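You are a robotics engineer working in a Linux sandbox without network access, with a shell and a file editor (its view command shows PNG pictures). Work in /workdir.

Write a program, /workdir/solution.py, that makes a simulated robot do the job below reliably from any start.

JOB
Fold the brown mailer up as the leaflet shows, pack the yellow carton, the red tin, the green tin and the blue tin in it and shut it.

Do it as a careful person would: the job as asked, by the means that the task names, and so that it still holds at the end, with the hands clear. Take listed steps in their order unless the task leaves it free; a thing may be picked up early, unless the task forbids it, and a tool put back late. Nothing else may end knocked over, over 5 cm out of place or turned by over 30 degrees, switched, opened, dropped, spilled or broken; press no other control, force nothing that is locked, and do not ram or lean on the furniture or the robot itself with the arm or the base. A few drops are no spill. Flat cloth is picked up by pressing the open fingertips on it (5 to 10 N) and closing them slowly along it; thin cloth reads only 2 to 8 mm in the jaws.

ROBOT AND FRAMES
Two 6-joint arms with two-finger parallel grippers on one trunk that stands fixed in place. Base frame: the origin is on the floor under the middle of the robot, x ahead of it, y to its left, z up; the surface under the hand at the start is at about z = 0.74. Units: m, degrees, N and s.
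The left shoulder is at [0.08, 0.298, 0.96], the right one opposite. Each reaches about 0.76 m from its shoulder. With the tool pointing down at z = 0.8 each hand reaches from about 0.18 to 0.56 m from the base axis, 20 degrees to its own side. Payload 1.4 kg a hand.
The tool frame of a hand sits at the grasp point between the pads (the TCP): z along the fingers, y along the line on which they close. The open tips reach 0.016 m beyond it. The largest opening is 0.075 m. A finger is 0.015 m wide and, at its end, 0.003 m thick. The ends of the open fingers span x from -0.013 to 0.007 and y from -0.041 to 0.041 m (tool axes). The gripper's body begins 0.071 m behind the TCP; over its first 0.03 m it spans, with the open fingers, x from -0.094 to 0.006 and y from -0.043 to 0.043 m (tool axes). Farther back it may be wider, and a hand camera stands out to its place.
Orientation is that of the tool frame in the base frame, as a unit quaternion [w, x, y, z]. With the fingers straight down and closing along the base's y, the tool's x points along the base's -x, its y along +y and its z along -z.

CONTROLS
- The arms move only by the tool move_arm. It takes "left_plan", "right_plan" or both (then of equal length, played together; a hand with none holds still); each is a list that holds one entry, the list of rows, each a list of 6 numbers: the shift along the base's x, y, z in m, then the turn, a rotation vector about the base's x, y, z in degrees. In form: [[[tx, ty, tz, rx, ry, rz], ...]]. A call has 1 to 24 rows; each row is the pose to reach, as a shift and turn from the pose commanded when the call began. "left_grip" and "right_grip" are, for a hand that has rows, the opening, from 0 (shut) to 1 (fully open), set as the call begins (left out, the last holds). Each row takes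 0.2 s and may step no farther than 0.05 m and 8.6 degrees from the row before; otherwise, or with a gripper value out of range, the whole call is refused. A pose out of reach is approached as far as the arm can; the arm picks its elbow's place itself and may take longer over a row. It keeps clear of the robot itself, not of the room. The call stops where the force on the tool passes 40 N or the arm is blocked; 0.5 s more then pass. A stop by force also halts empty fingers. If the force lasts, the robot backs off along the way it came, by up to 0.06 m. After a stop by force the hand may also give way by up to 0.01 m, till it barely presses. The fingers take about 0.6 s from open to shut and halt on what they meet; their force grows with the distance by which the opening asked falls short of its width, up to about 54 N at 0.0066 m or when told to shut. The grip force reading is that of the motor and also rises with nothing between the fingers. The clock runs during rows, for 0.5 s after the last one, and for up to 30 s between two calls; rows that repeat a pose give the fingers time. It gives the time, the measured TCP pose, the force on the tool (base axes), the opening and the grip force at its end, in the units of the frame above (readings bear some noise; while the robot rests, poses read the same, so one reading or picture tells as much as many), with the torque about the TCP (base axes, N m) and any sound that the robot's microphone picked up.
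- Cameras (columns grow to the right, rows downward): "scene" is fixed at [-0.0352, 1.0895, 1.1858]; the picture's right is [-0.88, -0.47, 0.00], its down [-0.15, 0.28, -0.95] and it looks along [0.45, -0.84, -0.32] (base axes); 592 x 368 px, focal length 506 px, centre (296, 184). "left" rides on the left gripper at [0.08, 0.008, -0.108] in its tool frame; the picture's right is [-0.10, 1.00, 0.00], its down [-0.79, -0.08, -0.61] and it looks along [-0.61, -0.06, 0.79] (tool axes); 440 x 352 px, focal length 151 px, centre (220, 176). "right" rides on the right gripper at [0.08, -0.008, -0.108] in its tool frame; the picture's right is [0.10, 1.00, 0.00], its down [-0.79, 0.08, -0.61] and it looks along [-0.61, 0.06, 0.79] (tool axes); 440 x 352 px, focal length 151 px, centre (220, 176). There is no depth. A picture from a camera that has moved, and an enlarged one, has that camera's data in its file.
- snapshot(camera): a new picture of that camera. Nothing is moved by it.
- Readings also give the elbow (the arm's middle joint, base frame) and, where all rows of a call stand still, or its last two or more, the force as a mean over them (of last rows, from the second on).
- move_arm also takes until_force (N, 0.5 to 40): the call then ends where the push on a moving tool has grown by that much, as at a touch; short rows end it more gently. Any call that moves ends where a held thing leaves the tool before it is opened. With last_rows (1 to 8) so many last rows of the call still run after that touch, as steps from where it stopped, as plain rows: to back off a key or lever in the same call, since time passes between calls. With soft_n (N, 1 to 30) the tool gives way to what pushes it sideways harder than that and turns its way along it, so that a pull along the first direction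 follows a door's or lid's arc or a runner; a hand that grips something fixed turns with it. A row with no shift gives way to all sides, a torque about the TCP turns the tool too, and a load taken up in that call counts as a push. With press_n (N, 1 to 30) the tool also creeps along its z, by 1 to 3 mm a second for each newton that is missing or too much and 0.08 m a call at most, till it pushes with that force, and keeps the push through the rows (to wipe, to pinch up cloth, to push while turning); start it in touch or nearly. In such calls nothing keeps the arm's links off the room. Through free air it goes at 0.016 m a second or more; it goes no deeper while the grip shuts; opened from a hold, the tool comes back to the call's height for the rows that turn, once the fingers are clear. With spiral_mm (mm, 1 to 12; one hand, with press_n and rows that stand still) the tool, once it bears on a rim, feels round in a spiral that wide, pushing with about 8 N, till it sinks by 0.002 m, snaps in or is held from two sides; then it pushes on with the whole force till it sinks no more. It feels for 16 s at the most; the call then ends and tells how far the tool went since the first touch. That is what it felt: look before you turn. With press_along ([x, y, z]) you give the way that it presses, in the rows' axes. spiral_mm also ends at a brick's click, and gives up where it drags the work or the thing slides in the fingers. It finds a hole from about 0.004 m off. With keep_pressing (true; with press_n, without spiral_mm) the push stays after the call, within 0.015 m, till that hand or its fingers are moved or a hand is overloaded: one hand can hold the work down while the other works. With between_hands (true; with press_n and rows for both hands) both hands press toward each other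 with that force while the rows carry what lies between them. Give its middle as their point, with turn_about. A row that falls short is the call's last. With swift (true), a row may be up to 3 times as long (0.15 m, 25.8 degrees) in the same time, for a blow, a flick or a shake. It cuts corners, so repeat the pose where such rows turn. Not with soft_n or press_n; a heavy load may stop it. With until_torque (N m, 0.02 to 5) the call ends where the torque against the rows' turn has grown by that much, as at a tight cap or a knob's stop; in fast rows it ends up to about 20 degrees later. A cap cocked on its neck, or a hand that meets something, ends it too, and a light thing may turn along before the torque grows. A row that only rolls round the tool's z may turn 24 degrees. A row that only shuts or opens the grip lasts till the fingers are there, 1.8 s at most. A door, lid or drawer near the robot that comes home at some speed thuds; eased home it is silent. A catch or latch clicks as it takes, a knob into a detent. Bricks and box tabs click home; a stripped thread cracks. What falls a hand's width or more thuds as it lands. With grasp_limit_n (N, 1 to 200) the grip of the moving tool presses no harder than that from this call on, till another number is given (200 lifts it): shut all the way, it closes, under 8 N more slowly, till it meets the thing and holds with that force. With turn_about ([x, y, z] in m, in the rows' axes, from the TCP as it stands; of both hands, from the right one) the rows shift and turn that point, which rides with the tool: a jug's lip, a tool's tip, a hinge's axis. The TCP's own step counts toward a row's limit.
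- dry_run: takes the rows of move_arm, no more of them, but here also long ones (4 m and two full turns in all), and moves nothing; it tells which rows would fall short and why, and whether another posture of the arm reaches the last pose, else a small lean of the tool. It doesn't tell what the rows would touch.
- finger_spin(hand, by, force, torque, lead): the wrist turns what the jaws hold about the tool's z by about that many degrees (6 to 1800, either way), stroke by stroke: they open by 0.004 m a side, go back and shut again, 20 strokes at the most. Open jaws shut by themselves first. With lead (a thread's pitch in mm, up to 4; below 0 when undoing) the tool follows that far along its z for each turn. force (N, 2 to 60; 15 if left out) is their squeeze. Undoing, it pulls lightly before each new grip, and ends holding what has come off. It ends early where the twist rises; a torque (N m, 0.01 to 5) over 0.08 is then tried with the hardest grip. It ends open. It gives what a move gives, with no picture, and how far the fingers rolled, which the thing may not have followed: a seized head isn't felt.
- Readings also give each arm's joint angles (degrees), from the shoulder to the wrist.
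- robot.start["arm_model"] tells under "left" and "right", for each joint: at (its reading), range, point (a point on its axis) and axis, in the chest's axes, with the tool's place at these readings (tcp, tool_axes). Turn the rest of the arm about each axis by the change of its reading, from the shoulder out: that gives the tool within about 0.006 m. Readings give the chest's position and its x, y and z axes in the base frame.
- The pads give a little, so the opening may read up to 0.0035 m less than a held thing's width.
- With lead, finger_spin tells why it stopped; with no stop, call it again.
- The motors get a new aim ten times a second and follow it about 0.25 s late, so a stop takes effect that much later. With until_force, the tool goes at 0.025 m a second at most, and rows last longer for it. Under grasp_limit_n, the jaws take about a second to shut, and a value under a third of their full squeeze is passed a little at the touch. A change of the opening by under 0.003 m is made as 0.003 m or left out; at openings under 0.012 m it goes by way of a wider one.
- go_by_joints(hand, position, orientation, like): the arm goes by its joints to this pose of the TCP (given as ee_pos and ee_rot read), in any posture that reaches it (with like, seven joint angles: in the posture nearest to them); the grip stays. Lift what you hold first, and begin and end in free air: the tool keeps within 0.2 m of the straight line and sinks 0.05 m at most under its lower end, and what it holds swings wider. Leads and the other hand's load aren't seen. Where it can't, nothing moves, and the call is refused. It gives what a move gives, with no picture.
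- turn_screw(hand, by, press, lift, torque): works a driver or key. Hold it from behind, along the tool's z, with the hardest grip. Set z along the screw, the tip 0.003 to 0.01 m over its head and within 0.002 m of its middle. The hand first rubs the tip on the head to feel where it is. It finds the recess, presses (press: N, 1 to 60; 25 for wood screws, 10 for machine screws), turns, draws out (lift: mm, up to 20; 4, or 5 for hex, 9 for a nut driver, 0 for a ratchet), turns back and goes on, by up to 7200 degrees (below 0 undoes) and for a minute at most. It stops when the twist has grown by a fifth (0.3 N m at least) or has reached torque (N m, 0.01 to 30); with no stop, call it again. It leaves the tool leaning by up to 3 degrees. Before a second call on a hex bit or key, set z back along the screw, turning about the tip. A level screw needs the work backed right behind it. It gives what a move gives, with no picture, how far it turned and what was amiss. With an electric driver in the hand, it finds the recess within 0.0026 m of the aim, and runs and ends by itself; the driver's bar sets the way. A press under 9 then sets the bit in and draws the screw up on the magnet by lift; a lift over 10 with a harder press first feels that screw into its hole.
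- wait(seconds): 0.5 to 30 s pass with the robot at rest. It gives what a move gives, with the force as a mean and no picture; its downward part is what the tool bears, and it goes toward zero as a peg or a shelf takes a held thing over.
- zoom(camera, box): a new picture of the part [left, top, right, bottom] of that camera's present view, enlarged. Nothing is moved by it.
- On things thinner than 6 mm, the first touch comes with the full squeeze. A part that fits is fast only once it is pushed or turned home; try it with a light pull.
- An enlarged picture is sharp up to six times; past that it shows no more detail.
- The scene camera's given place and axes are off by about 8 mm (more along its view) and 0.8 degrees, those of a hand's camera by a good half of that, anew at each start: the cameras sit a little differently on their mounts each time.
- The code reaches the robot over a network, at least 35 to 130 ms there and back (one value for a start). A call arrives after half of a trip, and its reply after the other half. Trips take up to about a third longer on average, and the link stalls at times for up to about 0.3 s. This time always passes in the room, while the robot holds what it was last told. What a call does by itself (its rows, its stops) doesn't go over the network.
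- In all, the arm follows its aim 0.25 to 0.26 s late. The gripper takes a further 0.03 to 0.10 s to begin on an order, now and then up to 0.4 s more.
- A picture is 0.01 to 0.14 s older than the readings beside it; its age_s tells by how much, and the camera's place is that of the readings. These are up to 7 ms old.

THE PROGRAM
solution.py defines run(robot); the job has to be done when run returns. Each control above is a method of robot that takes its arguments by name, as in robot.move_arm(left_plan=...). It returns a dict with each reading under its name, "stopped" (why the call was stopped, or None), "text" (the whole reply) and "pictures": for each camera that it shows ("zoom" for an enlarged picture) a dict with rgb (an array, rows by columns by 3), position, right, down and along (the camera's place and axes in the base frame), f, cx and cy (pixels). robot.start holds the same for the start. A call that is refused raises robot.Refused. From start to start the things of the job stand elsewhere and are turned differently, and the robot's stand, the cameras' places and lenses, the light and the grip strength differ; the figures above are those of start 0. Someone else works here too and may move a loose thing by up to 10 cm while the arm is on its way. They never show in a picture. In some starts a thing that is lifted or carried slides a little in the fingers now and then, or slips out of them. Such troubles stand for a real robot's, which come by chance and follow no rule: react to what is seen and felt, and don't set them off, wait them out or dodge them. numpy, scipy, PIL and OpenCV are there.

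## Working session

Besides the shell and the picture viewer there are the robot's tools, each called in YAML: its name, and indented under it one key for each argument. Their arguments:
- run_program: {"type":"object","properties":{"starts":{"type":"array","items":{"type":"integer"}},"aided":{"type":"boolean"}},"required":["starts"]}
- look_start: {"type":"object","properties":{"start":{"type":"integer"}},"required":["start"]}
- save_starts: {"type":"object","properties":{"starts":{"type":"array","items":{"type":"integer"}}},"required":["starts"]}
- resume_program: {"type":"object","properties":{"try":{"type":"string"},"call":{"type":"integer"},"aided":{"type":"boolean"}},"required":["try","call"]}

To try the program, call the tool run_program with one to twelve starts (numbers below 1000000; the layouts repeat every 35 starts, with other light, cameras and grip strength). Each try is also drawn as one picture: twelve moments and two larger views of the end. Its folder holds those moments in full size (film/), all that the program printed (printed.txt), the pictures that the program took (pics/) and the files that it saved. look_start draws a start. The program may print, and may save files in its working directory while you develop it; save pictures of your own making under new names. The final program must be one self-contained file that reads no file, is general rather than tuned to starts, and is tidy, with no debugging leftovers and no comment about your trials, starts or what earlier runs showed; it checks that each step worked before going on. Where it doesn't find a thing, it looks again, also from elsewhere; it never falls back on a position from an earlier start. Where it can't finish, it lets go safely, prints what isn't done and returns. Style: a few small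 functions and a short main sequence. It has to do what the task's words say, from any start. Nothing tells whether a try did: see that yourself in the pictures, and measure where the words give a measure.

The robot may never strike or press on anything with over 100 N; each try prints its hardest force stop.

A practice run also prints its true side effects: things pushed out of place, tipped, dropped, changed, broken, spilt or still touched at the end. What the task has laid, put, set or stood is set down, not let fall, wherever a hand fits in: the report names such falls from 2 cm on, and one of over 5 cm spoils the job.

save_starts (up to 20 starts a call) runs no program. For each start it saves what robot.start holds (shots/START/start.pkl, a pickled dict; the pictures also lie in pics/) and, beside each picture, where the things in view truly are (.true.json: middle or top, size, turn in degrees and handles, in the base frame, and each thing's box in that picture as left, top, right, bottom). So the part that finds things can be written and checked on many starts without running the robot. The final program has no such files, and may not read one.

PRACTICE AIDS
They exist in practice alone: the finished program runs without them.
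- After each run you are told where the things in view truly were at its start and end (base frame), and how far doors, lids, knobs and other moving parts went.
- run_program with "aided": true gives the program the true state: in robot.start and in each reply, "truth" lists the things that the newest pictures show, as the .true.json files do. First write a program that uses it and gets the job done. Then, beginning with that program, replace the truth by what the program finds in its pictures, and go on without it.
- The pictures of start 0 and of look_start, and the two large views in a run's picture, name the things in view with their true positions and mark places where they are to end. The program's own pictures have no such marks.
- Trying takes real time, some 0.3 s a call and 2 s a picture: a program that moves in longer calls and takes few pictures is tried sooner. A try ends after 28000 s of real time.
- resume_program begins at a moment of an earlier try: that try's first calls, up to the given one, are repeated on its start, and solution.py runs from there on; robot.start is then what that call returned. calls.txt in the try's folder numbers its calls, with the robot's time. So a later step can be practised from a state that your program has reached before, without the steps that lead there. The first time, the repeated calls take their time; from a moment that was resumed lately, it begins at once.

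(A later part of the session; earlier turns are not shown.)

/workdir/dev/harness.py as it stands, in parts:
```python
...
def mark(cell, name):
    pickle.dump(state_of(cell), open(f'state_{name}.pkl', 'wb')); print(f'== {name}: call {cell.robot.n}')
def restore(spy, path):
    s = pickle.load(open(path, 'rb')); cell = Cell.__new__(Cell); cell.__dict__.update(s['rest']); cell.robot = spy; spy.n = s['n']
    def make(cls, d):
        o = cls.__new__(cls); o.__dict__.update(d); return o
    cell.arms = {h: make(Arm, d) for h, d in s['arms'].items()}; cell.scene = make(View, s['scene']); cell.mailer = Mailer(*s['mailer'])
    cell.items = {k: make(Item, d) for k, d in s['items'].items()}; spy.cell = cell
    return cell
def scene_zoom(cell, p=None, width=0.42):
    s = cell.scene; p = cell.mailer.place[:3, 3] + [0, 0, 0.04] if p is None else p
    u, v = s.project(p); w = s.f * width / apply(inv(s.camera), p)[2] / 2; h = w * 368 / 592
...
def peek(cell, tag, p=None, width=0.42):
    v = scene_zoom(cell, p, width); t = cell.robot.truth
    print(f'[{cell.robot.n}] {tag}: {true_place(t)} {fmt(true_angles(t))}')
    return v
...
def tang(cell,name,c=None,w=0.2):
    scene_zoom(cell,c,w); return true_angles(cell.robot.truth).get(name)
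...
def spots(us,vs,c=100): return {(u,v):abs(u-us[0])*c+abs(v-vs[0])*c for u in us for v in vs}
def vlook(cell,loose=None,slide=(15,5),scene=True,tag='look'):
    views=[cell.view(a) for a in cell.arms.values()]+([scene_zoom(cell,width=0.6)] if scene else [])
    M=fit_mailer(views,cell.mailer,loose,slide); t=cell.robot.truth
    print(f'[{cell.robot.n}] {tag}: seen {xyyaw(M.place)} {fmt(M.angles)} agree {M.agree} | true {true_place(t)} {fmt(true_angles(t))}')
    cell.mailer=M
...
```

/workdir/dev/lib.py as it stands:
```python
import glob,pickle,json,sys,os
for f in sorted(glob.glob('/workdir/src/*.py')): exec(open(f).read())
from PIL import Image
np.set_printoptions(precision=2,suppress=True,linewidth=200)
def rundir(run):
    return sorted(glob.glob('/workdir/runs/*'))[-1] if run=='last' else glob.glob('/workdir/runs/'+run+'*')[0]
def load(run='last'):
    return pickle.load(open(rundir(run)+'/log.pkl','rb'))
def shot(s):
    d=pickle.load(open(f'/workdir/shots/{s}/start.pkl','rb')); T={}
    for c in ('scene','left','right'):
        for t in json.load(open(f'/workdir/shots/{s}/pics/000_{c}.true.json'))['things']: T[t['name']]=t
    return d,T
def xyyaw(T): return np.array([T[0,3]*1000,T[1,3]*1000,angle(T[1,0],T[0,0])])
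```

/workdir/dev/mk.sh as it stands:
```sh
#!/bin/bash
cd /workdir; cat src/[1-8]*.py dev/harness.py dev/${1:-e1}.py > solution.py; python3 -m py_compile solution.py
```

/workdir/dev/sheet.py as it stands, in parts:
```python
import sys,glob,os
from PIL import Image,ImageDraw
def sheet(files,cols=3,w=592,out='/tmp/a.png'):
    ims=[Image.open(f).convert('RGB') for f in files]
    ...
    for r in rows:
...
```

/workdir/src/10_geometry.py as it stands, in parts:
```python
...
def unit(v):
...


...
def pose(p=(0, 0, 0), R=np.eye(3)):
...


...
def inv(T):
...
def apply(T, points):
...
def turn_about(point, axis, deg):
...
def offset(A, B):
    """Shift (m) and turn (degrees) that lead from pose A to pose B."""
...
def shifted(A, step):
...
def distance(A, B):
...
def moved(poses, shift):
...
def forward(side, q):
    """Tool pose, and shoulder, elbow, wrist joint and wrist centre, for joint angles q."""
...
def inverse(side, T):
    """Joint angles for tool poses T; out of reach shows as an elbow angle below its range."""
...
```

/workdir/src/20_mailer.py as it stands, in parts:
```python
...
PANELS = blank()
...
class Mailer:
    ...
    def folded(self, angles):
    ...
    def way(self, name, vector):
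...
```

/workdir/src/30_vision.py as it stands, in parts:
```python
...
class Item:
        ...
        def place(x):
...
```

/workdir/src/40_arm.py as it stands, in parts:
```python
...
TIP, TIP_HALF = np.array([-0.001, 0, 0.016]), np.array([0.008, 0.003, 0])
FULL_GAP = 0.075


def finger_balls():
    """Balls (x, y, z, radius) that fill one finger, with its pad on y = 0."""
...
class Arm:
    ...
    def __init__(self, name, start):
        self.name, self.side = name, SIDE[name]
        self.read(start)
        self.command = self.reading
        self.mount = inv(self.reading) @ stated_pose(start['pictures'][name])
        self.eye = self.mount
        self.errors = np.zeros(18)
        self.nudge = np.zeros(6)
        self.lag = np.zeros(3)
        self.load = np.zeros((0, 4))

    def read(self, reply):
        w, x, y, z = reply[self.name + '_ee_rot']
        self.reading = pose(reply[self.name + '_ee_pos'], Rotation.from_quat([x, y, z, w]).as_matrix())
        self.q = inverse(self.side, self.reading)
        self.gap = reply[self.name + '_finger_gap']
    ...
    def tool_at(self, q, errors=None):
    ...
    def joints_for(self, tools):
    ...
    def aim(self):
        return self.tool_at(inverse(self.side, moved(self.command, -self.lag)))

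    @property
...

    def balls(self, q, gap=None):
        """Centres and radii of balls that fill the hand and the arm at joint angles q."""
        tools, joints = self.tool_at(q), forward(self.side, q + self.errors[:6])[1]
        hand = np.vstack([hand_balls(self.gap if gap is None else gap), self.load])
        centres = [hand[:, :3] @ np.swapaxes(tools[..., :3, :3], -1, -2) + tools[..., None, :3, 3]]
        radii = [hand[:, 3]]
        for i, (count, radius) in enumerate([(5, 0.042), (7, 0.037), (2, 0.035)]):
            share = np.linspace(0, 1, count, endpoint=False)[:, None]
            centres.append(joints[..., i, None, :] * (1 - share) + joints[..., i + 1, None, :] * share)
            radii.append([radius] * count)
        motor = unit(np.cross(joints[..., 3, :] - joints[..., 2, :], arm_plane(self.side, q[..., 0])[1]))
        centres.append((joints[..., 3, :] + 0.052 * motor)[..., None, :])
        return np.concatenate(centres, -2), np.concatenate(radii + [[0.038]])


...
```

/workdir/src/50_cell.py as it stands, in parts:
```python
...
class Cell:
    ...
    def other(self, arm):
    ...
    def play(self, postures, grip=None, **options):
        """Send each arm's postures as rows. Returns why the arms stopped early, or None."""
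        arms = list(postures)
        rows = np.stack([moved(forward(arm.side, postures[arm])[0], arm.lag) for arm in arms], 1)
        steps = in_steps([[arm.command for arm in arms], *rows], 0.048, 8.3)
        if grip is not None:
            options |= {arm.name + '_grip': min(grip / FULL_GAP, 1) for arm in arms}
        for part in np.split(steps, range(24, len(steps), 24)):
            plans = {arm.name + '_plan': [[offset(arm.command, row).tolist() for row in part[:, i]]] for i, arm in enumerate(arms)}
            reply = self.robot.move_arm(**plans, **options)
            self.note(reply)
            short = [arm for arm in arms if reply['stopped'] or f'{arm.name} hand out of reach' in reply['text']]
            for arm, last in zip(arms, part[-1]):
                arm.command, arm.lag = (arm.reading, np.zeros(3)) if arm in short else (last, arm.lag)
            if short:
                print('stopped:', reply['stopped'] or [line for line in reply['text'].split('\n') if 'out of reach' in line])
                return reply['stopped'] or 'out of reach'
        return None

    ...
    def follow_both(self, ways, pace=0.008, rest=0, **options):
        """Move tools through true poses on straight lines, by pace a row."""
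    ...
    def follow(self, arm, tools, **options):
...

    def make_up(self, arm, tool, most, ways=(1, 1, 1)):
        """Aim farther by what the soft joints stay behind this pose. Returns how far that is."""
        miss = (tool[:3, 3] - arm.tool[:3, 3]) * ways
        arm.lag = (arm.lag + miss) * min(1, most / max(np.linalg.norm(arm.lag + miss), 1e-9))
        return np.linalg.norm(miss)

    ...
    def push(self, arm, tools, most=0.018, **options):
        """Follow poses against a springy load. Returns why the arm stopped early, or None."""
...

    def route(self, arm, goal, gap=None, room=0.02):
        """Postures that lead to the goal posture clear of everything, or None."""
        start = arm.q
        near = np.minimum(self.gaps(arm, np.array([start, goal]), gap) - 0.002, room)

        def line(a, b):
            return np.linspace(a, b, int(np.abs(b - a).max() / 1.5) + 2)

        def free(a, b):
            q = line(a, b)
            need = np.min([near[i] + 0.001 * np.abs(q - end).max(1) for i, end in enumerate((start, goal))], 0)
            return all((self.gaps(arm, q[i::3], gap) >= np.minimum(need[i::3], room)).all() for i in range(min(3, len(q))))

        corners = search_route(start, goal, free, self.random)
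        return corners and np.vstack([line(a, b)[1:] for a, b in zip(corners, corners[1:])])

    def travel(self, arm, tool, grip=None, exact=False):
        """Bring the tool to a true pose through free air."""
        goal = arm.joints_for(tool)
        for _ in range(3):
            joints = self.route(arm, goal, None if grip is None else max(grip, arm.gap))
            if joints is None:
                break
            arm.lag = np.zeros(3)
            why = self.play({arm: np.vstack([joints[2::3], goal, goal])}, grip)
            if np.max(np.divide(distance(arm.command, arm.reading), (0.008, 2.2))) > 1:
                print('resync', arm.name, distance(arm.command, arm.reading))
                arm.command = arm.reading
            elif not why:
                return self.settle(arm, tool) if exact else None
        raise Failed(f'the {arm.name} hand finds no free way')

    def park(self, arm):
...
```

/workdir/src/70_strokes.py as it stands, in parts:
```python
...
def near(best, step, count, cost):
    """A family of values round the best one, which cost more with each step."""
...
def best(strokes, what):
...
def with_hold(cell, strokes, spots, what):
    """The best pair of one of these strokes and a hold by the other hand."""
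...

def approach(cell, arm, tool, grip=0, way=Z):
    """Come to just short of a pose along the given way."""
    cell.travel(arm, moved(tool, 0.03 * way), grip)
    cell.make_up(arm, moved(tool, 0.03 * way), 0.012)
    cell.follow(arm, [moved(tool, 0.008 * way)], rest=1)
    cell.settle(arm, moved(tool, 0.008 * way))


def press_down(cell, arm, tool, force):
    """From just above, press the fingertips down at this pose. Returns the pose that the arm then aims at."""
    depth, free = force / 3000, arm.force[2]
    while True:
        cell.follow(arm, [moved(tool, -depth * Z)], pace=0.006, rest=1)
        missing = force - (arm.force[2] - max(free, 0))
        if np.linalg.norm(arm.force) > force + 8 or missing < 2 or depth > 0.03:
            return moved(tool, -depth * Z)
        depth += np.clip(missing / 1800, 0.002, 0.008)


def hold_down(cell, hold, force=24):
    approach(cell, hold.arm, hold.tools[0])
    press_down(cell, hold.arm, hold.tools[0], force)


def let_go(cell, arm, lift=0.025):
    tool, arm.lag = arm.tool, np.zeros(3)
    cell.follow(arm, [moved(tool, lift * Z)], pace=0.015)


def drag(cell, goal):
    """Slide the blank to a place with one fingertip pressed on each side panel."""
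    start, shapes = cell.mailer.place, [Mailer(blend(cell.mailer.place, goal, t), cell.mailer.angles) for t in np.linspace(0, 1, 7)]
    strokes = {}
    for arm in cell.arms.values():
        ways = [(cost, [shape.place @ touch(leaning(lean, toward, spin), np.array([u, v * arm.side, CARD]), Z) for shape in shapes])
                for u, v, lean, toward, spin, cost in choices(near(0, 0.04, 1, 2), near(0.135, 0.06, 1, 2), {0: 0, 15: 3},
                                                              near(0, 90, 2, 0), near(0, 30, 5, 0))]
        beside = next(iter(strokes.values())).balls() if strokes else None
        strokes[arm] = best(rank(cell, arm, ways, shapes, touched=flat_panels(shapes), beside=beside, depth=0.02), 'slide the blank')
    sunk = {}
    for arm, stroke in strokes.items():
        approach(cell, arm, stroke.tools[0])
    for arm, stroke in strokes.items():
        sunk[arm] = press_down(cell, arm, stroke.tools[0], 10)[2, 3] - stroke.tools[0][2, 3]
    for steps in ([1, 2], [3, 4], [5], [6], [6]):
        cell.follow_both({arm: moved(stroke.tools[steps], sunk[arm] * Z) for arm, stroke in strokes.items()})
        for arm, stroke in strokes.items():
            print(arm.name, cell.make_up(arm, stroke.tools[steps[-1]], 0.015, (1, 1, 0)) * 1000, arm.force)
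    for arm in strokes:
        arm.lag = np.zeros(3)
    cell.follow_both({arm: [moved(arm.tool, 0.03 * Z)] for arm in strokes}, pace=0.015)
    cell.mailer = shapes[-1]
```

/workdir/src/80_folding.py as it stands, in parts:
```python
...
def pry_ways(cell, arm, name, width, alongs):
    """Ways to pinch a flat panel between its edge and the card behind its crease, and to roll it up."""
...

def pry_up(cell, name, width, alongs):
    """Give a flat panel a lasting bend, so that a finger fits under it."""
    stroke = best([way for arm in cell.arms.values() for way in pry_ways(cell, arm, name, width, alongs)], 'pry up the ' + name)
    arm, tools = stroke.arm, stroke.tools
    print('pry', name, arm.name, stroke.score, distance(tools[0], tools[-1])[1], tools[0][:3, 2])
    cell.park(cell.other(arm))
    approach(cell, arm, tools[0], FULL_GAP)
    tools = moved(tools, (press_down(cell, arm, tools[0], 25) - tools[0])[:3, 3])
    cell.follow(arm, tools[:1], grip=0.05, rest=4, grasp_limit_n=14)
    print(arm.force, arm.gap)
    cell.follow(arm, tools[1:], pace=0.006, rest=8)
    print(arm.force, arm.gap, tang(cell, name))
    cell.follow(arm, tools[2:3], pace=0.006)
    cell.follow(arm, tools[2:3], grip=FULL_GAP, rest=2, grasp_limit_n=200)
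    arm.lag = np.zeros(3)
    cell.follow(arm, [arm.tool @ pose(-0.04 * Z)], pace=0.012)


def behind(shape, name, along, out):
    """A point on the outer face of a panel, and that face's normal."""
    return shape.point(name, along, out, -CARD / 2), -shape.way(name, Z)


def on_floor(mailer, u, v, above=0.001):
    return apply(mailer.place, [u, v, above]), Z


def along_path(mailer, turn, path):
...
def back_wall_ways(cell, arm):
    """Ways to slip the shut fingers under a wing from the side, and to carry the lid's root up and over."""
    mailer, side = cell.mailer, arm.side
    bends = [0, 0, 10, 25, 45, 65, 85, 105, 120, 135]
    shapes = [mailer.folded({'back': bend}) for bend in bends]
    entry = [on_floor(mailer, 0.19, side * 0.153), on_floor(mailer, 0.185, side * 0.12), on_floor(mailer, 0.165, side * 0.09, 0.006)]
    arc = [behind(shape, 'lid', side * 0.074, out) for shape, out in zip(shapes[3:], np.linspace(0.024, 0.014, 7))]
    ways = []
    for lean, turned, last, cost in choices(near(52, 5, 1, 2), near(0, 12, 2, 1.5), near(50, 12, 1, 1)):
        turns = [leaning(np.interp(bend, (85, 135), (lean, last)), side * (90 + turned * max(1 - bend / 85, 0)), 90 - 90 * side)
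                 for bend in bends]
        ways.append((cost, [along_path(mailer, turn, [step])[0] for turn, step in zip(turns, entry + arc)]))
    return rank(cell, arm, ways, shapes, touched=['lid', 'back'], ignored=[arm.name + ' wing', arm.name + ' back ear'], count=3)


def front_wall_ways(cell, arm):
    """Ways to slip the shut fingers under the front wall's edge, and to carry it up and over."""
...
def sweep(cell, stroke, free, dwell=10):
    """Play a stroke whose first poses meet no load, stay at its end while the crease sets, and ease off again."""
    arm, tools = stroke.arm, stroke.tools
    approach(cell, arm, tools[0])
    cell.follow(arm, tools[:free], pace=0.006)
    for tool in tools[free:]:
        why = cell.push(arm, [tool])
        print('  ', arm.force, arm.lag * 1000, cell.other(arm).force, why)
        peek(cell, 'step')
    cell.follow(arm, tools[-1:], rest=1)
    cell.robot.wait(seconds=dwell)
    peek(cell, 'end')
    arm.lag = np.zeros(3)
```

```bash
cd /workdir && python3 - <<'E'
p='src/40_arm.py'; s=open(p).read()
s=s.replace("""FULL_GAP = 0.075
""","""FULL_GAP = 0.075
SOFTNESS = np.array([0.12, 0.14, 0.22, 2.6, 2.8, 2.5])  # degrees that a joint gives way for each N m
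MOST_LEAD = np.array([0.7, 0.8, 1.0, 4.5, 4.5, 3.0])
""")
s=s.replace("""        self.command = self.reading
        self.mount""","""        self.slacken()
        self.command = self.reading
        self.mount""")
s=s.replace("""        self.lag = np.zeros(3)
        self.load = np.zeros((0, 4))
""","""        self.load = np.zeros((0, 4))

    def slacken(self):
        \"\"\"Aim at where the arm is, with no push.\"\"\"
        self.goal, self.lead, self.push, self.push_at = self.q, np.zeros(6), np.zeros(3), TIP
""")
s=s.replace("""        return self.tool_at(inverse(self.side, moved(self.command, -self.lag)))
""","""        return self.tool_at(self.goal)
""")
s=s.replace("""    def balls(self, q, gap=None):
        \"\"\"Centres and radii of balls that fill the hand""","""    def commands(self, q):
        \"\"\"Poses to ask for, so that the soft joints stand at q while the hand exerts its push.\"\"\"
        points = forward(self.side, q[:, None] + np.eye(7, 6) * 0.01)[0] @ np.r_[self.push_at, 1]
        torques = (points[:, :6, :3] - points[:, 6:, :3]) @ self.push / np.radians(0.01)
        return forward(self.side, q + self.lead + SOFTNESS * torques)[0]

    def balls(self, q, gap=None):
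        \"\"\"Centres and radii of balls that fill the hand""")
open(p,'w').write(s)

p='src/50_cell.py'; s=open(p).read()
s=s.replace("np.stack([moved(forward(arm.side, postures[arm])[0], arm.lag) for arm in arms], 1)","np.stack([arm.commands(postures[arm]) for arm in arms], 1)")
s=s.replace("""                arm.command, arm.lag = (arm.reading, np.zeros(3)) if arm in short else (last, arm.lag)
""","""                arm.command, arm.goal = last, postures[arm][-1]
            for arm in short:
                arm.command = arm.reading
                arm.slacken()
""")
a=s.index("    def make_up("); b=s.index("    def route(")
s=s[:a]+'''    def make_up(self, arm, ways=1, most=1.0):
        """Lead the soft joints by what they stay behind their aim, in these ways. Returns how far that is (m)."""
        miss = offset(arm.tool, arm.aim) * ways
        arm.lead = arm.lead + arm.joints_for(shifted(arm.tool, miss)) - arm.q
        arm.lead = arm.lead / max(np.abs(arm.lead / MOST_LEAD).max() / most, 1)
        return np.linalg.norm(miss[:3])

    def settle(self, arm, within=0.001):
        for _ in range(3):
            if distance(arm.aim, arm.tool)[0] < within:
                break
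            self.make_up(arm, most=0.6)
            self.follow(arm, [arm.aim], rest=1)

    def shove(self, arm, tools, most=1.0, **options):
        """Follow poses against a springy load. Returns why the arm stopped early, or None."""
        for tool in tools:
            why = self.follow(arm, [tool], **options)
            if why:
                return why
            self.make_up(arm, most=most)
        return None

'''+s[b:]
s=s.replace("""            arm.lag = np.zeros(3)
            why = self.play""","""            arm.slacken()
            why = self.play""")
s=s.replace("self.settle(arm, tool) if exact","self.settle(arm) if exact")
open(p,'w').write(s)

p='src/70_strokes.py'; s=open(p).read()
a=s.index("def approach("); b=s.index("def drag(")
s=s[:a]+'''def approach(cell, arm, tool, grip=0, way=Z):
    """Come to just short of a pose along the given way."""
    cell.travel(arm, moved(tool, 0.03 * way), grip)
    cell.follow(arm, [moved(tool, 0.008 * way)], rest=1)
    cell.settle(arm)


def press_down(cell, arm, tool, force, at=TIP):
    """From just above, press the fingertips down at this pose. Returns how much higher they rest."""
    arm.push_at = at
    for share in (0.35, 1):
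        arm.push = -share * force * Z
        cell.follow(arm, [tool], pace=0.004, rest=1)
    higher = apply(arm.tool, at)[2] - apply(tool, at)[2]
    if abs(higher) > 0.0015:
        cell.follow(arm, [moved(tool, higher * Z)], rest=1)
    return higher


def hold_down(cell, hold, force=22):
    approach(cell, hold.arm, hold.tools[0])
    press_down(cell, hold.arm, hold.tools[0], force)


def let_go(cell, arm, way=0.025 * Z):
    arm.slacken()
    cell.follow(arm, [arm.aim, moved(arm.aim, way)], pace=0.015)


'''+s[b:]
a=s.index("    sunk = {}"); 
s=s[:a]+'''    for arm, stroke in strokes.items():
        approach(cell, arm, stroke.tools[0])
    for arm, stroke in strokes.items():
        stroke.tools = moved(stroke.tools, press_down(cell, arm, stroke.tools[0], 9) * Z)
    for steps in ([1, 2], [3, 4], [5, 6], [6]):
        for arm, stroke in strokes.items():
            arm.push = -9 * Z + 3 * unit(apply(stroke.tools[-1], TIP) - apply(stroke.tools[0], TIP))
        cell.follow_both({arm: stroke.tools[steps] for arm, stroke in strokes.items()})
        for arm in strokes:
            print(arm.name, cell.make_up(arm, [1, 1, 0, 1, 1, 1]) * 1000, arm.force)
    for arm in strokes:
        arm.slacken()
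    cell.follow_both({arm: [arm.aim, moved(arm.aim, 0.03 * Z)] for arm in strokes}, pace=0.015)
    cell.mailer = shapes[-1]
'''
open(p,'w').write(s)

p='src/75_goods.py'; s=open(p).read()
import re
s=re.sub(r"cell\.make_up\(arm, [^\n]*, 0\.012\)","cell.make_up(arm)",s)
open(p,'w').write(s)

p='src/80_folding.py'; s=open(p).read()
a=s.index("def pry_up("); b=s.index("def behind(")
s=s[:a]+'''def pry_up(cell, name, width, alongs):
    """Give a flat panel a lasting bend, so that a finger fits under it."""
    stroke = best([way for arm in cell.arms.values() for way in pry_ways(cell, arm, name, width, alongs)], 'pry up the ' + name)
    arm, start, roll = stroke.arm, stroke.tools[0], distance(*stroke.tools[[0, -1]])[1]
    out, axis = cell.mailer.way(name, PANELS[name].out), cell.mailer.way(name, PANELS[name].axis)
    inward = -np.sign(start[:3, 1] @ out) * Y
    print('pry', name, arm.name, stroke.score, roll, start[:3, 2])
    cell.park(cell.other(arm))
    approach(cell, arm, start, FULL_GAP)
    press_down(cell, arm, start, 24)
    start, arm.lead, arm.push_at = arm.tool, np.zeros(6), TIP + 0.015 * inward
    cell.follow(arm, [start], rest=1)
    print(arm.force, arm.gap, tips(cell, arm))
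    cell.follow(arm, [start], grip=0.05, rest=5, grasp_limit_n=11)
    print(arm.force, arm.gap, tips(cell, arm))
    start, arm.push_at = arm.tool, TIP + arm.gap / 2 * inward
    tools = [turn_about(apply(start, arm.push_at), axis, a) @ start for a in np.linspace(0, roll, 5)]
    for tool in tools[1:]:
        cell.follow(arm, [tool], pace=0.005)
        print(arm.force, arm.gap, tips(cell, arm), tang(cell, name))
    cell.follow(arm, tools[2:3], pace=0.006)
    arm.slacken()
    cell.follow(arm, [arm.aim, moved(arm.aim, 0.002 * Z)], grip=FULL_GAP, rest=2, grasp_limit_n=200)
    let_go(cell, arm, -0.04 * arm.tool[:3, 2])


'''+s[b:]
s=s.replace("why = cell.push(arm, [tool])","why = cell.shove(arm, [tool])").replace("arm.lag * 1000","arm.lead").replace("arm.lag = np.zeros(3)","arm.slacken()")
open(p,'w').write(s)

p='dev/harness.py'; s=open(p).read()
s=s.replace("; spy.cell = cell\n","""; spy.cell = cell
    for a in cell.arms.values():
        if not hasattr(a,'goal'): a.slacken()
""")
s+='''def tips(cell,arm):
    T=inv(cell.mailer.place)@arm.tool
    return np.array([apply(T,TIP+s*arm.gap/2*Y)*1000 for s in (1,-1)]).ravel()
'''
open(p,'w').write(s)
E
cat > dev/e7.py <<'E'
def experiment(spy):
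    cell = restore(spy,'/workdir/runs/031_start14/state_dragged.pkl')
    pry_up(cell,'right wing',0.0568,near(0.017,0.012,1,2)); cell.mailer=cell.mailer.folded({'right wing':20}); vlook(cell,{'right wing':10})
    mark(cell,'wing')
    pry_up(cell,'front',0.0646,near(0.05,0.025,1,1)); cell.mailer=cell.mailer.folded({'front':20}); vlook(cell,{'front':10})
    mark(cell,'front')
    arm=cell.arms['right']
    s,h=with_hold(cell,back_wall_ways(cell,arm),spots((-0.03,-0.04),(0.04,0.06,0.08)),'back')
    print(s.score,h.score,h.tools[0][:3,2],apply(inv(cell.mailer.place),apply(h.tools[0],TIP))*1000)
    cell.park(arm); hold_down(cell,h); print(h.arm.force,tips(cell,h.arm)); peek(cell,'held'); mark(cell,'held')
    sweep(cell,s,3)
    cell.follow(arm,s.tools[-2:-5:-1]); cell.follow(arm,[arm.tool@pose(-0.08*Z)],pace=0.015); peek(cell,'released')
    mark(cell,'back')
E
dev/mk.sh e7
```

```text
(no output)
```

resume_program:
  try: "031_start14"
  call: 139
  aided: true

```text
start 14: the program ran to its end; ended at 403 s after 82 calls; force stops 0; side effects: mailer is still touched; picture: runs/032_start14/film.png
truly, at the start (base frame, m): brown mailer middle [0.372, 0.043, 0.741], turned -92.0 degrees; yellow carton middle [0.529, -0.175, 0.751], turned -54.0 degrees; brown mailer inside top [0.376, 0.043, 0.743], turned -92.0 degrees; red tin middle [0.313, 0.359, 0.75], turned 120.0 degrees; green tin middle [0.526, 0.245, 0.75], turned -123.0 degrees; blue tin middle [0.27, -0.25, 0.75], turned -76.0 degrees; brown mailer right front ear middle [0.272, -0.082, 0.741], turned to -0.0 degrees (shut 90.0, open 0.0); brown mailer right outer wall middle [0.367, -0.093, 0.741], turned to 0.0 degrees (shut 90.0, open 0.0); brown mailer front wall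 middle [0.276, 0.047, 0.741], turned to 0.0 degrees (shut 90.0, open 0.0); brown mailer right wall top middle [0.365, -0.129, 0.741], turned to 0.0 degrees (shut 90.0, open 0.0); brown mailer right inner wall middle [0.364, -0.164, 0.741], turned to 0.0 degrees (shut 90.0, open 0.0); brown mailer left front ear middle [0.282, 0.175, 0.741], turned to -0.0 degrees (shut 90.0, open 0.0); brown mailer left outer wall middle [0.378, 0.179, 0.741], turned to 0.0 degrees (shut 90.0, open 0.0); brown mailer left wall top middle [0.379, 0.215, 0.741], turned to 0.0 degrees (shut 90.0, open 0.0); brown mailer right back ear middle [0.462, -0.089, 0.741], turned to 0.0 degrees (shut 90.0, open 0.0); brown mailer left inner wall middle [0.381, 0.25, 0.741], turned to 0.0 degrees (shut 90.0, open 0.0)
truly, at the end (base frame, m): brown mailer middle [0.41, -0.064, 0.741], turned -118.0 degrees; yellow carton middle [0.427, -0.598, 0.751], turned 0.0 degrees; brown mailer inside top [0.414, -0.066, 0.743], turned -118.0 degrees; red tin middle [0.313, 0.359, 0.75], turned 120.0 degrees; green tin middle [0.422, 0.448, 0.75], turned 90.0 degrees; blue tin middle [0.305, -0.603, 0.75], turned 32.0 degrees; brown mailer right lid wing middle [0.421, -0.2, 0.87], turned to 24.6 degrees (shut 90.0, open 0.0); brown mailer front wall middle [0.326, -0.019, 0.748], turned to 11.1 degrees (shut 90.0, open 0.0); brown mailer left front ear middle [0.388, 0.094, 0.748], turned to 0.2 degrees (shut 90.0, open 0.0); brown mailer left outer wall middle [0.475, 0.055, 0.742], turned to 0.1 degrees (shut 90.0, open 0.0); brown mailer right back ear middle [0.411, -0.211, 0.772], turned to -1.2 degrees (shut 90.0, open 0.0); brown mailer back wall middle [0.471, -0.097, 0.774], turned to 80.7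 degrees (shut 90.0, open 0.0); brown mailer left wall top middle [0.492, 0.087, 0.742], turned to 0.4 degrees (shut 90.0, open 0.0); brown mailer right wall top middle [0.329, -0.216, 0.742], turned to 0.1 degrees (shut 90.0, open 0.0); brown mailer right outer wall middle [0.346, -0.184, 0.742], turned to 0.1 degrees (shut 90.0, open 0.0); brown mailer left back ear middle [0.533, 0.016, 0.772], turned to -1.2 degrees (shut 90.0, open 0.0)
truly, parts that move: brown mailer right front ear turns from 90 (shut) to 0 (open) degrees: -0 at the start, -0 to -0 on the way, 0 at the end; brown mailer right outer wall turns from 90 (shut) to 0 (open) degrees: 0 at the start, 0 to 1.4 on the way, 0.1 at the end; brown mailer front wall turns from 90 (shut) to 0 (open) degrees: 0 at the start, 0 to 27.5 on the way, 11.1 at the end; brown mailer right wall top turns from 90 (shut) to 0 (open) degrees: 0 at the start, 0 to 0.5 on the way, 0.1 at the end; brown mailer right inner wall turns from 90 (shut) to 0 (open) degrees: 0 at the start, 0 to 0.1 on the way, 0 at the end; brown mailer left front ear turns from 90 (shut) to 0 (open) degrees: -0 at the start, -0 to 0.2 on the way, 0.2 at the end; brown mailer left outer wall turns from 90 (shut) to 0 (open) degrees: 0 at the start, 0 to 2.3 on the way, 0.1 at the end; brown mailer left wall top turns from 90 (shut) to 0 (open) degrees: 0 at the start, 0 to 0.6 on the way, 0.4 at the end
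6] 0.0745 [ 191.7  -89.2   -3.8  191.3 -163.7   -4.1]
[-2.   0.9 27.4] 0.0652 [ 192.6  -93.3   -3.4  191.9 -158.5   -3.9]
[-4.1 -0.7 27.7] 0.0637 [ 192.3  -93.1   -3.1  191.7 -155.8    8.1] 12.9
[-1.4  1.7 28.5] 0.0619 [ 194.2  -92.7   -1.8  193.6 -150.4   20.7] 26.2
[ 3.   3.1 25.2] 0.0524 [ 196.8  -98.9    3.1  196.2 -142.8   31.6] 35.3
[ 0.9  0.8 22.5] 0.0515 [ 197.7  -96.6    4.2  197.  -134.    39.6] 45.8
[165] look: seen [389.6 -59.4 -36. ] RW=13 agree 630 | true [395. -59. -36. 742.   0.] RW=14
== wing: call 165
pry front right 8.843516389164726 51.50000000000001 [ 0.1  0.1 -1. ]
[ 1.8  2.4 26. ] 0.0749 [-133.4   40.9   -3.   -58.5   41.3   -1.1]
[ 2.1  2.5 25.9] 0.07 [-131.2   40.8   -3.1  -61.3   41.2   -1.3]
[ 0.   1.1 24.7] 0.0695 [-128.6   41.2   11.9  -60.3   41.2   -0.9] 13.3
[ 0.4  1.7 24. ] 0.0664 [-122.5   41.7   26.4  -61.7   41.4   -0.4] 27.5
[ 0.9 -1.7 18.6] 0.0497 [-106.2   43.4   31.3  -66.5   43.3    1.5] 11.0
[-1.6 -1.1 17.4] 0.0493 [-97.3  43.6  39.5 -65.2  43.6   2.1] 11.0
[188] look: seen [388.3 -59.  -35.9] front=8 RW=13 agree 482 | true [393. -58. -36. 742.   0.] front=11
== front: call 188
1.3005094647110673 2.8581719283554143 [ 0.3 -0.6 -0.8] [-40.  40.   7.]
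[-2.3  8.4 25.5] [-45.4  38.   -0.1 -45.4  38.   -0.1]
[198] held: [396. -65. -36. 741.   0.] front=11
== held: call 198
   [ 4.2 -8.3 -4.3] [ 0.7 -0.3  0.5  0.2 -3.6  1.8] [-0.2  4.2 19.6] None
[203] step: [406. -65. -30. 743.   1.] RW=51 front=11 back=10 lid=2
   [  7.2 -14.   -4.8] [ 0.6 -0.1  0.3  1.5 -4.5  1.3] [-3.8  9.6 24.7] None
[205] step: [408. -65. -29. 753.  10.] RW=46 front=11 LO=2 back=13
   [  5.7 -10.1  -3.8] [ 0.6 -0.2  0.2  1.4 -4.5  1.5] [ 0.2  4.6 19. ] None
[207] step: [411. -64. -28. 743.   1.] RW=42 front=11 back=72 lid=-4
   [ 5.2 -1.4 -3.1] [ 0.4 -0.3  0.7  0.2 -2.   0.7] [-0.5  5.  19.8] None
[209] step: [411. -64. -28. 741.   0.] RW=24 front=11 lid=2 back=106
   [ 3.7 -1.1 -2.5] [ 0.4 -0.2  0.7  0.1 -0.4  0.5] [ 0.   4.4 19.2] None
[211] step: [411. -64. -28. 741.   0.] RW=24 front=11 lid=3 back=120
   [ 3.6 -1.9 -1.8] [ 0.2 -0.2  0.4  0.6  0.1  0.2] [ 0.4  4.6 20.9] None
[213] step: [411. -64. -28. 741.   0.] RW=24 front=11 lid=3 back=132
   [ 2.7 -2.4  1.1] [ 0.2  0.2  0.6  1.5 -0.2 -0.1] [ 0.2  4.5 19.5] None
[215] step: [411. -64. -28. 741.   0.] RW=24 front=11 lid=8 RBE=-5 back=138
[218] end: [411. -64. -28. 741.   0.] RW=24 front=11 lid=7 RBE=-9 back=139
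[221] released: [410. -64. -28. 741.   0.] RW=25 front=11 back=81
== back: call 221
```

```bash
cd /workdir && python3 dev/sheet.py 032 -11: 3 500
```

```text
(1500, 1240) 11
```

View /tmp/a.png

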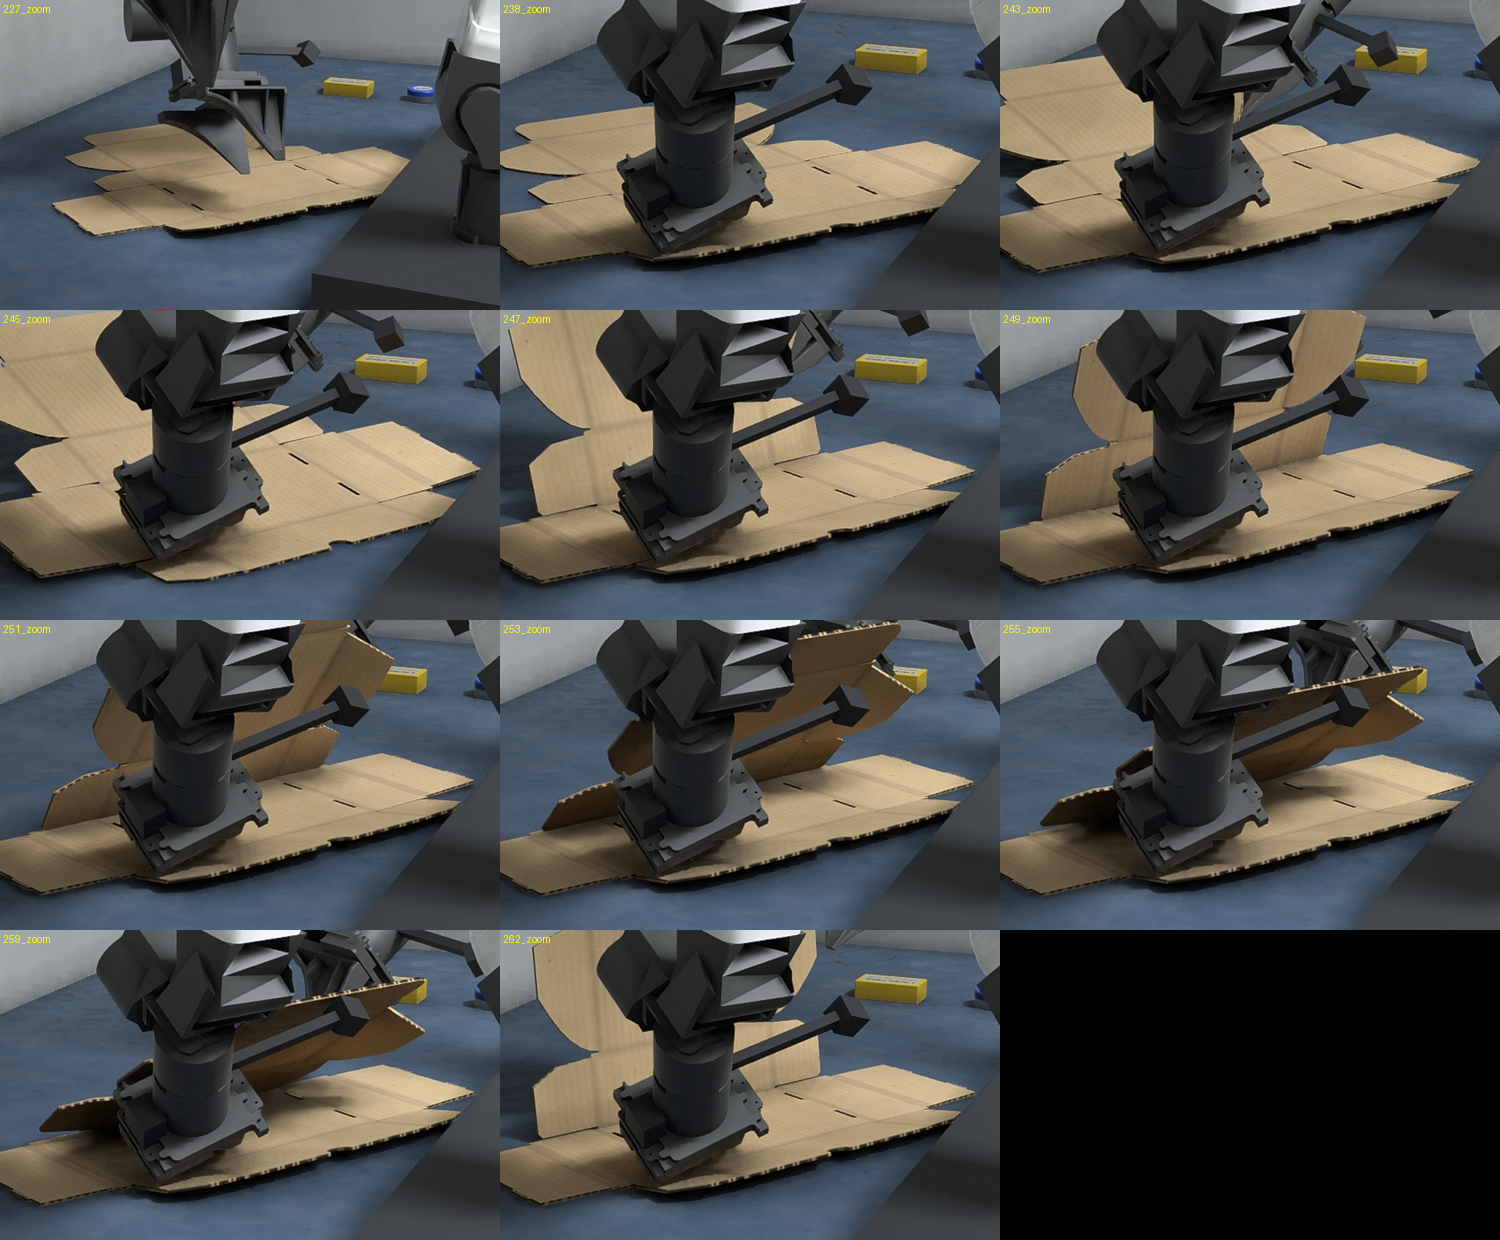

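```bash
cd /workdir && python3 - <<'E'
p='src/80_folding.py'; s=open(p).read()
s=s.replace("grasp_limit_n=11)","grasp_limit_n=14)")
s=s.replace("""    for tool in tools[1:]:
        cell.follow(arm, [tool], pace=0.005)
""","""    for tool, force in zip(tools[1:], (22, 18, 15, 15)):
        arm.push = -force * Z
        cell.follow(arm, [tool], pace=0.005)
""")
s=s.replace("""    bends = [0, 0, 10, 25, 45, 65, 85, 105, 120, 135]
    shapes = [mailer.folded({'back': bend}) for bend in bends]
    entry = [on_floor(mailer, 0.19, side * 0.153), on_floor(mailer, 0.185, side * 0.12), on_floor(mailer, 0.165, side * 0.09, 0.006)]
    arc = [behind(shape, 'lid', side * 0.074, out) for shape, out in zip(shapes[3:], np.linspace(0.024, 0.014, 7))]
""","""    bends = [0, 0, 10, 25, 45, 65, 85, 105, 120, 135]
    shapes = [mailer.folded({'back': bend}) for bend in bends]
    entry = [on_floor(mailer, 0.197, side * 0.156), on_floor(mailer, 0.197, side * 0.126)]
    arc = [behind(shape, 'lid', side * along / 1000, out / 1000) for shape, along, out
           in zip(shapes[2:], (118, 108, 96, 84, 76, 74, 74, 74), (66, 60, 48, 34, 22, 16, 14, 14))]
""")
open(p,'w').write(s)
E
cat > dev/e7.py <<'E'
def experiment(spy):
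    cell = restore(spy,'/workdir/runs/032_start14/state_held.pkl'); vlook(cell,{'front':5},scene=False)
    arm=cell.arms['right']
    s=best(back_wall_ways(cell,arm),'back'); print(s.score)
    sweep(cell,s,2,3)
    cell.follow(arm,s.tools[-2:-5:-1]); let_go(cell,arm,-0.08*arm.tool[:3,2]); peek(cell,'released')
    cell.mailer=cell.mailer.folded({'back':75,'right wing':22})
    let_go(cell,cell.arms['left'],-0.05*cell.arms['left'].tool[:3,2])
    vlook(cell,{'back':10,'lid':5,'right wing':10,'front':5})
    mark(cell,'back')
    arm=cell.arms['left']
    s,h=with_hold(cell,front_wall_ways(cell,arm),spots((0.02,0.0),(0,-0.04,-0.08)),'front')
    print(s.score,h.score,s.tools[0][:3,2],h.tools[0][:3,2],apply(inv(cell.mailer.place),apply(h.tools[0],TIP))*1000)
    cell.park(arm); hold_down(cell,h); print(h.arm.force,tips(cell,h.arm)); peek(cell,'held'); mark(cell,'held')
    sweep(cell,s,2,10)
    cell.follow(arm,s.tools[-2:-5:-1]); let_go(cell,arm,-0.06*arm.tool[:3,2]); peek(cell,'released')
    cell.mailer=cell.mailer.folded({'front':72})
    let_go(cell,h.arm,-0.08*h.arm.tool[:3,2])
    vlook(cell,{'back':5,'lid':5,'right wing':5,'front':10})
    mark(cell,'front')
E
dev/mk.sh e7
```

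```text
(no output)
```

resume_program:
  try: "032_start14"
  call: 198
  aided: true

```text
start 14: the program ran to its end; ended at 454 s after 70 calls; force stops 1, the hardest at 47 N; side effects: none; picture: runs/033_start14/film.png
truly, at the start (base frame, m): brown mailer middle [0.372, 0.043, 0.741], turned -92.0 degrees; yellow carton middle [0.529, -0.175, 0.751], turned -54.0 degrees; brown mailer inside top [0.376, 0.043, 0.743], turned -92.0 degrees; red tin middle [0.313, 0.359, 0.75], turned 120.0 degrees; green tin middle [0.526, 0.245, 0.75], turned -123.0 degrees; blue tin middle [0.27, -0.25, 0.75], turned -76.0 degrees; brown mailer right front ear middle [0.272, -0.082, 0.741], turned to -0.0 degrees (shut 90.0, open 0.0); brown mailer right outer wall middle [0.367, -0.093, 0.741], turned to 0.0 degrees (shut 90.0, open 0.0); brown mailer front wall middle [0.276, 0.047, 0.741], turned to 0.0 degrees (shut 90.0, open 0.0); brown mailer right wall top middle [0.365, -0.129, 0.741], turned to 0.0 degrees (shut 90.0, open 0.0); brown mailer right inner wall middle [0.364, -0.164, 0.741], turned to 0.0 degrees (shut 90.0, open 0.0); brown mailer left front ear middle [0.282, 0.175, 0.741], turned to -0.0 degrees (shut 90.0, open 0.0); brown mailer left outer wall middle [0.378, 0.179, 0.741], turned to 0.0 degrees (shut 90.0, open 0.0); brown mailer left wall top middle [0.379, 0.215, 0.741], turned to 0.0 degrees (shut 90.0, open 0.0); brown mailer right back ear middle [0.462, -0.089, 0.741], turned to 0.0 degrees (shut 90.0, open 0.0); brown mailer left inner wall middle [0.381, 0.25, 0.741], turned to 0.0 degrees (shut 90.0, open 0.0)
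truly, at the end (base frame, m): brown mailer middle [0.434, -0.112, 0.741], turned -140.0 degrees; yellow carton middle [0.427, -0.598, 0.751], turned 0.0 degrees; brown mailer inside top [0.436, -0.115, 0.743], turned -140.0 degrees; red tin middle [0.313, 0.359, 0.75], turned 120.0 degrees; green tin middle [0.422, 0.448, 0.75], turned 90.0 degrees; blue tin middle [0.305, -0.603, 0.75], turned 32.0 degrees; brown mailer front wall middle [0.375, -0.041, 0.758], turned to 30.8 degrees (shut 90.0, open 0.0); brown mailer left front ear middle [0.474, 0.04, 0.758], turned to 0.0 degrees (shut 90.0, open 0.0); brown mailer back wall middle [0.495, -0.186, 0.741], turned to 0.0 degrees (shut 90.0, open 0.0); brown mailer left outer wall middle [0.538, -0.025, 0.742], turned to 0.0 degrees (shut 90.0, open 0.0); brown mailer right front ear middle [0.277, -0.124, 0.758], turned to 0.0 degrees (shut 90.0, open 0.0); brown mailer right outer wall middle [0.329, -0.199, 0.742], turned to 0.0 degrees (shut 90.0, open 0.0); brown mailer left wall top middle [0.566, -0.002, 0.742], turned to 0.3 degrees (shut 90.0, open 0.0); brown mailer left back ear middle [0.593, -0.103, 0.742], turned to 0.2 degrees (shut 90.0, open 0.0); brown mailer right wall top middle [0.302, -0.222, 0.742], turned to 0.1 degrees (shut 90.0, open 0.0); brown mailer right back ear middle [0.396, -0.267, 0.742], turned to 0.2 degrees (shut 90.0, open 0.0)
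truly, parts that move: brown mailer right front ear turns from 90 (shut) to 0 (open) degrees: -0 at the start, -0 to -0 on the way, 0 at the end; brown mailer right outer wall turns from 90 (shut) to 0 (open) degrees: 0 at the start, 0 to 0.4 on the way, 0 at the end; brown mailer front wall turns from 90 (shut) to 0 (open) degrees: 0 at the start, 0 to 62.4 on the way, 30.8 at the end; brown mailer right wall top turns from 90 (shut) to 0 (open) degrees: 0 at the start, 0 to 0.5 on the way, 0.1 at the end; brown mailer right inner wall turns from 90 (shut) to 0 (open) degrees: 0 at the start, 0 to 0.1 on the way, 0 at the end; brown mailer left front ear turns from 90 (shut) to 0 (open) degrees: -0 at the start, -0 to -0 on the way, 0 at the end; brown mailer left outer wall turns from 90 (shut) to 0 (open) degrees: 0 at the start, 0 to 0.3 on the way, 0 at the end; brown mailer left wall top turns from 90 (shut) to 0 (open) degrees: 0 at the start, 0 to 0.6 on the way, 0.3 at the end
. -66. -35. 742.   0.] RW=48 front=11 lid=4 back=8
   [ 3.6 -2.6 -2.7] [ 0.1 -0.3  0.3 -0.7 -0.8  0.2] [-1.1  4.8 20. ] None
[210] step: [401. -66. -33. 741.   0.] front=11 RW=31
   [ 3.3 -1.7 -3.1] [ 0.1 -0.3  0.8 -1.3  0.2  0.5] [-0.4  4.2 19.9] None
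[212] step: [401. -66. -33. 741.   0.] front=11 RW=31
   [ 3.6 -1.9 -0.4] [-0.  -0.1  0.5 -0.9  0.2  0.4] [-0.8  5.2 19.5] None
[214] step: [401. -66. -33. 741.   0.] front=11 RW=31
   [ 2.  -0.7 -2.5] [-0.1 -0.3  0.3 -0.5  0.   0.2] [-0.1  4.3 18.9] None
[216] step: [401. -66. -33. 741.   0.] front=11
   [ 2.2 -1.9 -0.9] [-0.  -0.4  0.   0.3  0.4  0. ] [ 0.   4.9 19.4] None
[218] step: [401. -66. -33. 741.   0.] front=11
   [ 1.8 -0.7 -1.4] [-0.   0.1  0.1 -0.5 -0.   0.1] [ 0.2  5.4 19.1] None
[220] step: [401. -66. -33. 741.   0.] front=11
[223] end: [401. -66. -33. 741.   0.] front=11
[226] released: [401. -67. -33. 741.   0.] front=11
[230] look: seen [396.3 -68.2 -33.6] front=7 back=50 RW=22 agree 239 | true [401. -66. -33. 741.   0.] front=11 RW=31
== back: call 230
-0.15812229007240042 12.0 [ 0.4 -0.5 -0.8] [ 0.  0. -1.] [20.  -0.   2.8]
[-0.7  1.  24.5] [19.3 -2.9 -0.1 19.3 -2.9 -0.1]
[239] held: [401. -66. -33. 741.   0.] front=11
== held: call 239
stopped: stopped in row 6 (left hand): the force on the tool passed its limit at 47 N (the readings are from after the stop); the commanded pose is now the measured one
   [-2.4  2.1 -4.9] [-0.1 -0.6 -0.5 -1.   0.1 -0.5] [ 0.3 -0.5  5.9] None
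[246] step: [404. -73. -34. 741.   0.] front=12
   [-2.8  1.6 -6.9] [-0.  -0.7 -0.4 -2.8 -0.2 -0.9] [1.5 0.2 5.9] None
[248] step: [406. -74. -35. 742.   0.] front=29
   [-1.7  1.2 -8.1] [ 0.3 -0.3 -0.6 -4.5 -0.1 -1.2] [2.5 0.4 9. ] None
[250] step: [408. -74. -36. 743.   1.] front=38
   [-5.2  6.5 -1.6] [ 0.1 -0.4 -0.8 -3.2 -0.9 -1.2] [ 3.  -1.   6.8] None
[252] step: [410. -80. -37. 743.   1.] front=58
   [-4.8  6.6  1. ] [ 0.  -0.3 -0.9 -3.2 -1.7 -1.4] [ 2.9 -1.   6.1] None
[254] step: [415. -84. -41. 742.   1.] front=62
   [-4.9  5.2  0.8] [ 0.1 -0.  -0.9 -2.5 -1.7 -1. ] [ 1.  -3.   5.2] None
[256] step: [423. -94. -46. 742.   0.] front=62
   [-5.3  6.4  2.9] [ 0.   0.1 -0.6 -2.  -1.2 -0.5] [-0.1 -2.1  4. ] None
[258] step: [ 434. -112.  -50.  741.    0.] front=52
[261] end: [ 434. -112.  -50.  741.    0.] front=50
[264] released: [ 434. -112.  -50.  741.    0.] front=31
[268] look: seen [418.9 -95.1 -47.9] front=60 back=45 lid=-4 RW=24 agree 130 | true [ 434. -112.  -50.  741.    0.] front=31
== front: call 268
```

```bash
cd /workdir && cat > dev/tr.py <<'E'
# trace tip positions: tr.py run state arm n0 n1
exec(open('/workdir/dev/lib.py').read())
exec(open('/workdir/dev/harness.py').read())
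class S: pass
run,st,h,n0,n1=sys.argv[1:6]
cell=restore(S(),glob.glob(f'/workdir/runs/{st.split("/")[0]}*')[0]+f'/state_{st.split("/")[1]}.pkl'); a=cell.arms[h]
for e in load(run):
    if int(n0)<=e['n']<=int(n1) and e['name']=='move_arm':
        a.read(e['r']); T=inv(cell.mailer.place)@a.tool
        print(e['n'],[k for k in e['kw']],len(list(e['kw'].values())[0][0]),'tip',tips(cell,a)[:6 if a.gap>0.002 else 3],'z',T[:3,2]*10,'F',cell.mailer.place[:3,:3].T@a.force,e['r']['stopped'] and 'STOP')
E
python3 dev/tr.py 033 033/held left 240 258; python3 dev/sheet.py 033 -13:-9 2 600
```

```text
240 ['left_plan', 'left_grip'] 24 tip [-135.2   74.9   32.3] z [ 6.2 -1.4 -7.7] F [-0.8  1.2  3.6] None
241 ['left_plan', 'left_grip'] 1 tip [-135.2   74.9   32.3] z [ 6.2 -1.4 -7.7] F [-0.8  0.4  2.6] None
242 ['left_plan'] 4 tip [-135.5   74.7    9.7] z [ 6.2 -1.3 -7.7] F [-1.5  1.2  3. ] None
243 ['left_plan'] 2 tip [-133.6   75.1   11.2] z [ 6.3 -1.3 -7.7] F [-0.6 -0.   2.2] None
244 ['left_plan'] 6 tip [-124.1   76.1    3.1] z [ 6.1 -1.3 -7.8] F [-3.   0.5  3.9] STOP
245 ['left_plan'] 3 tip [-119.4   76.4    4.3] z [ 6.  -1.3 -7.9] F [-3.2  0.4 -4.9] None
247 ['left_plan'] 2 tip [-109.    78.    22.5] z [ 6.1 -1.2 -7.9] F [-3.2 -0.2 -6.9] None
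249 ['left_plan'] 3 tip [-99.3  78.3  35.2] z [ 6.1 -1.3 -7.8] F [-2.1  0.1 -8.1] None
251 ['left_plan'] 3 tip [-75.1  76.1  49.2] z [ 6.3 -1.2 -7.7] F [-7.9  2.5 -1.6] None
253 ['left_plan'] 3 tip [-60.8  76.6  49.5] z [ 6.  -1.2 -7.9] F [-7.7  2.8  1. ] None
255 ['left_plan'] 3 tip [-40.5  75.   48.1] z [ 5.9 -1.2 -8. ] F [-7.   1.6  0.8] None
257 ['left_plan'] 2 tip [-26.7  72.3  38.4] z [ 5.7 -1.3 -8.1] F [-8.   2.4  2.9] None
(1200, 744) 4
```

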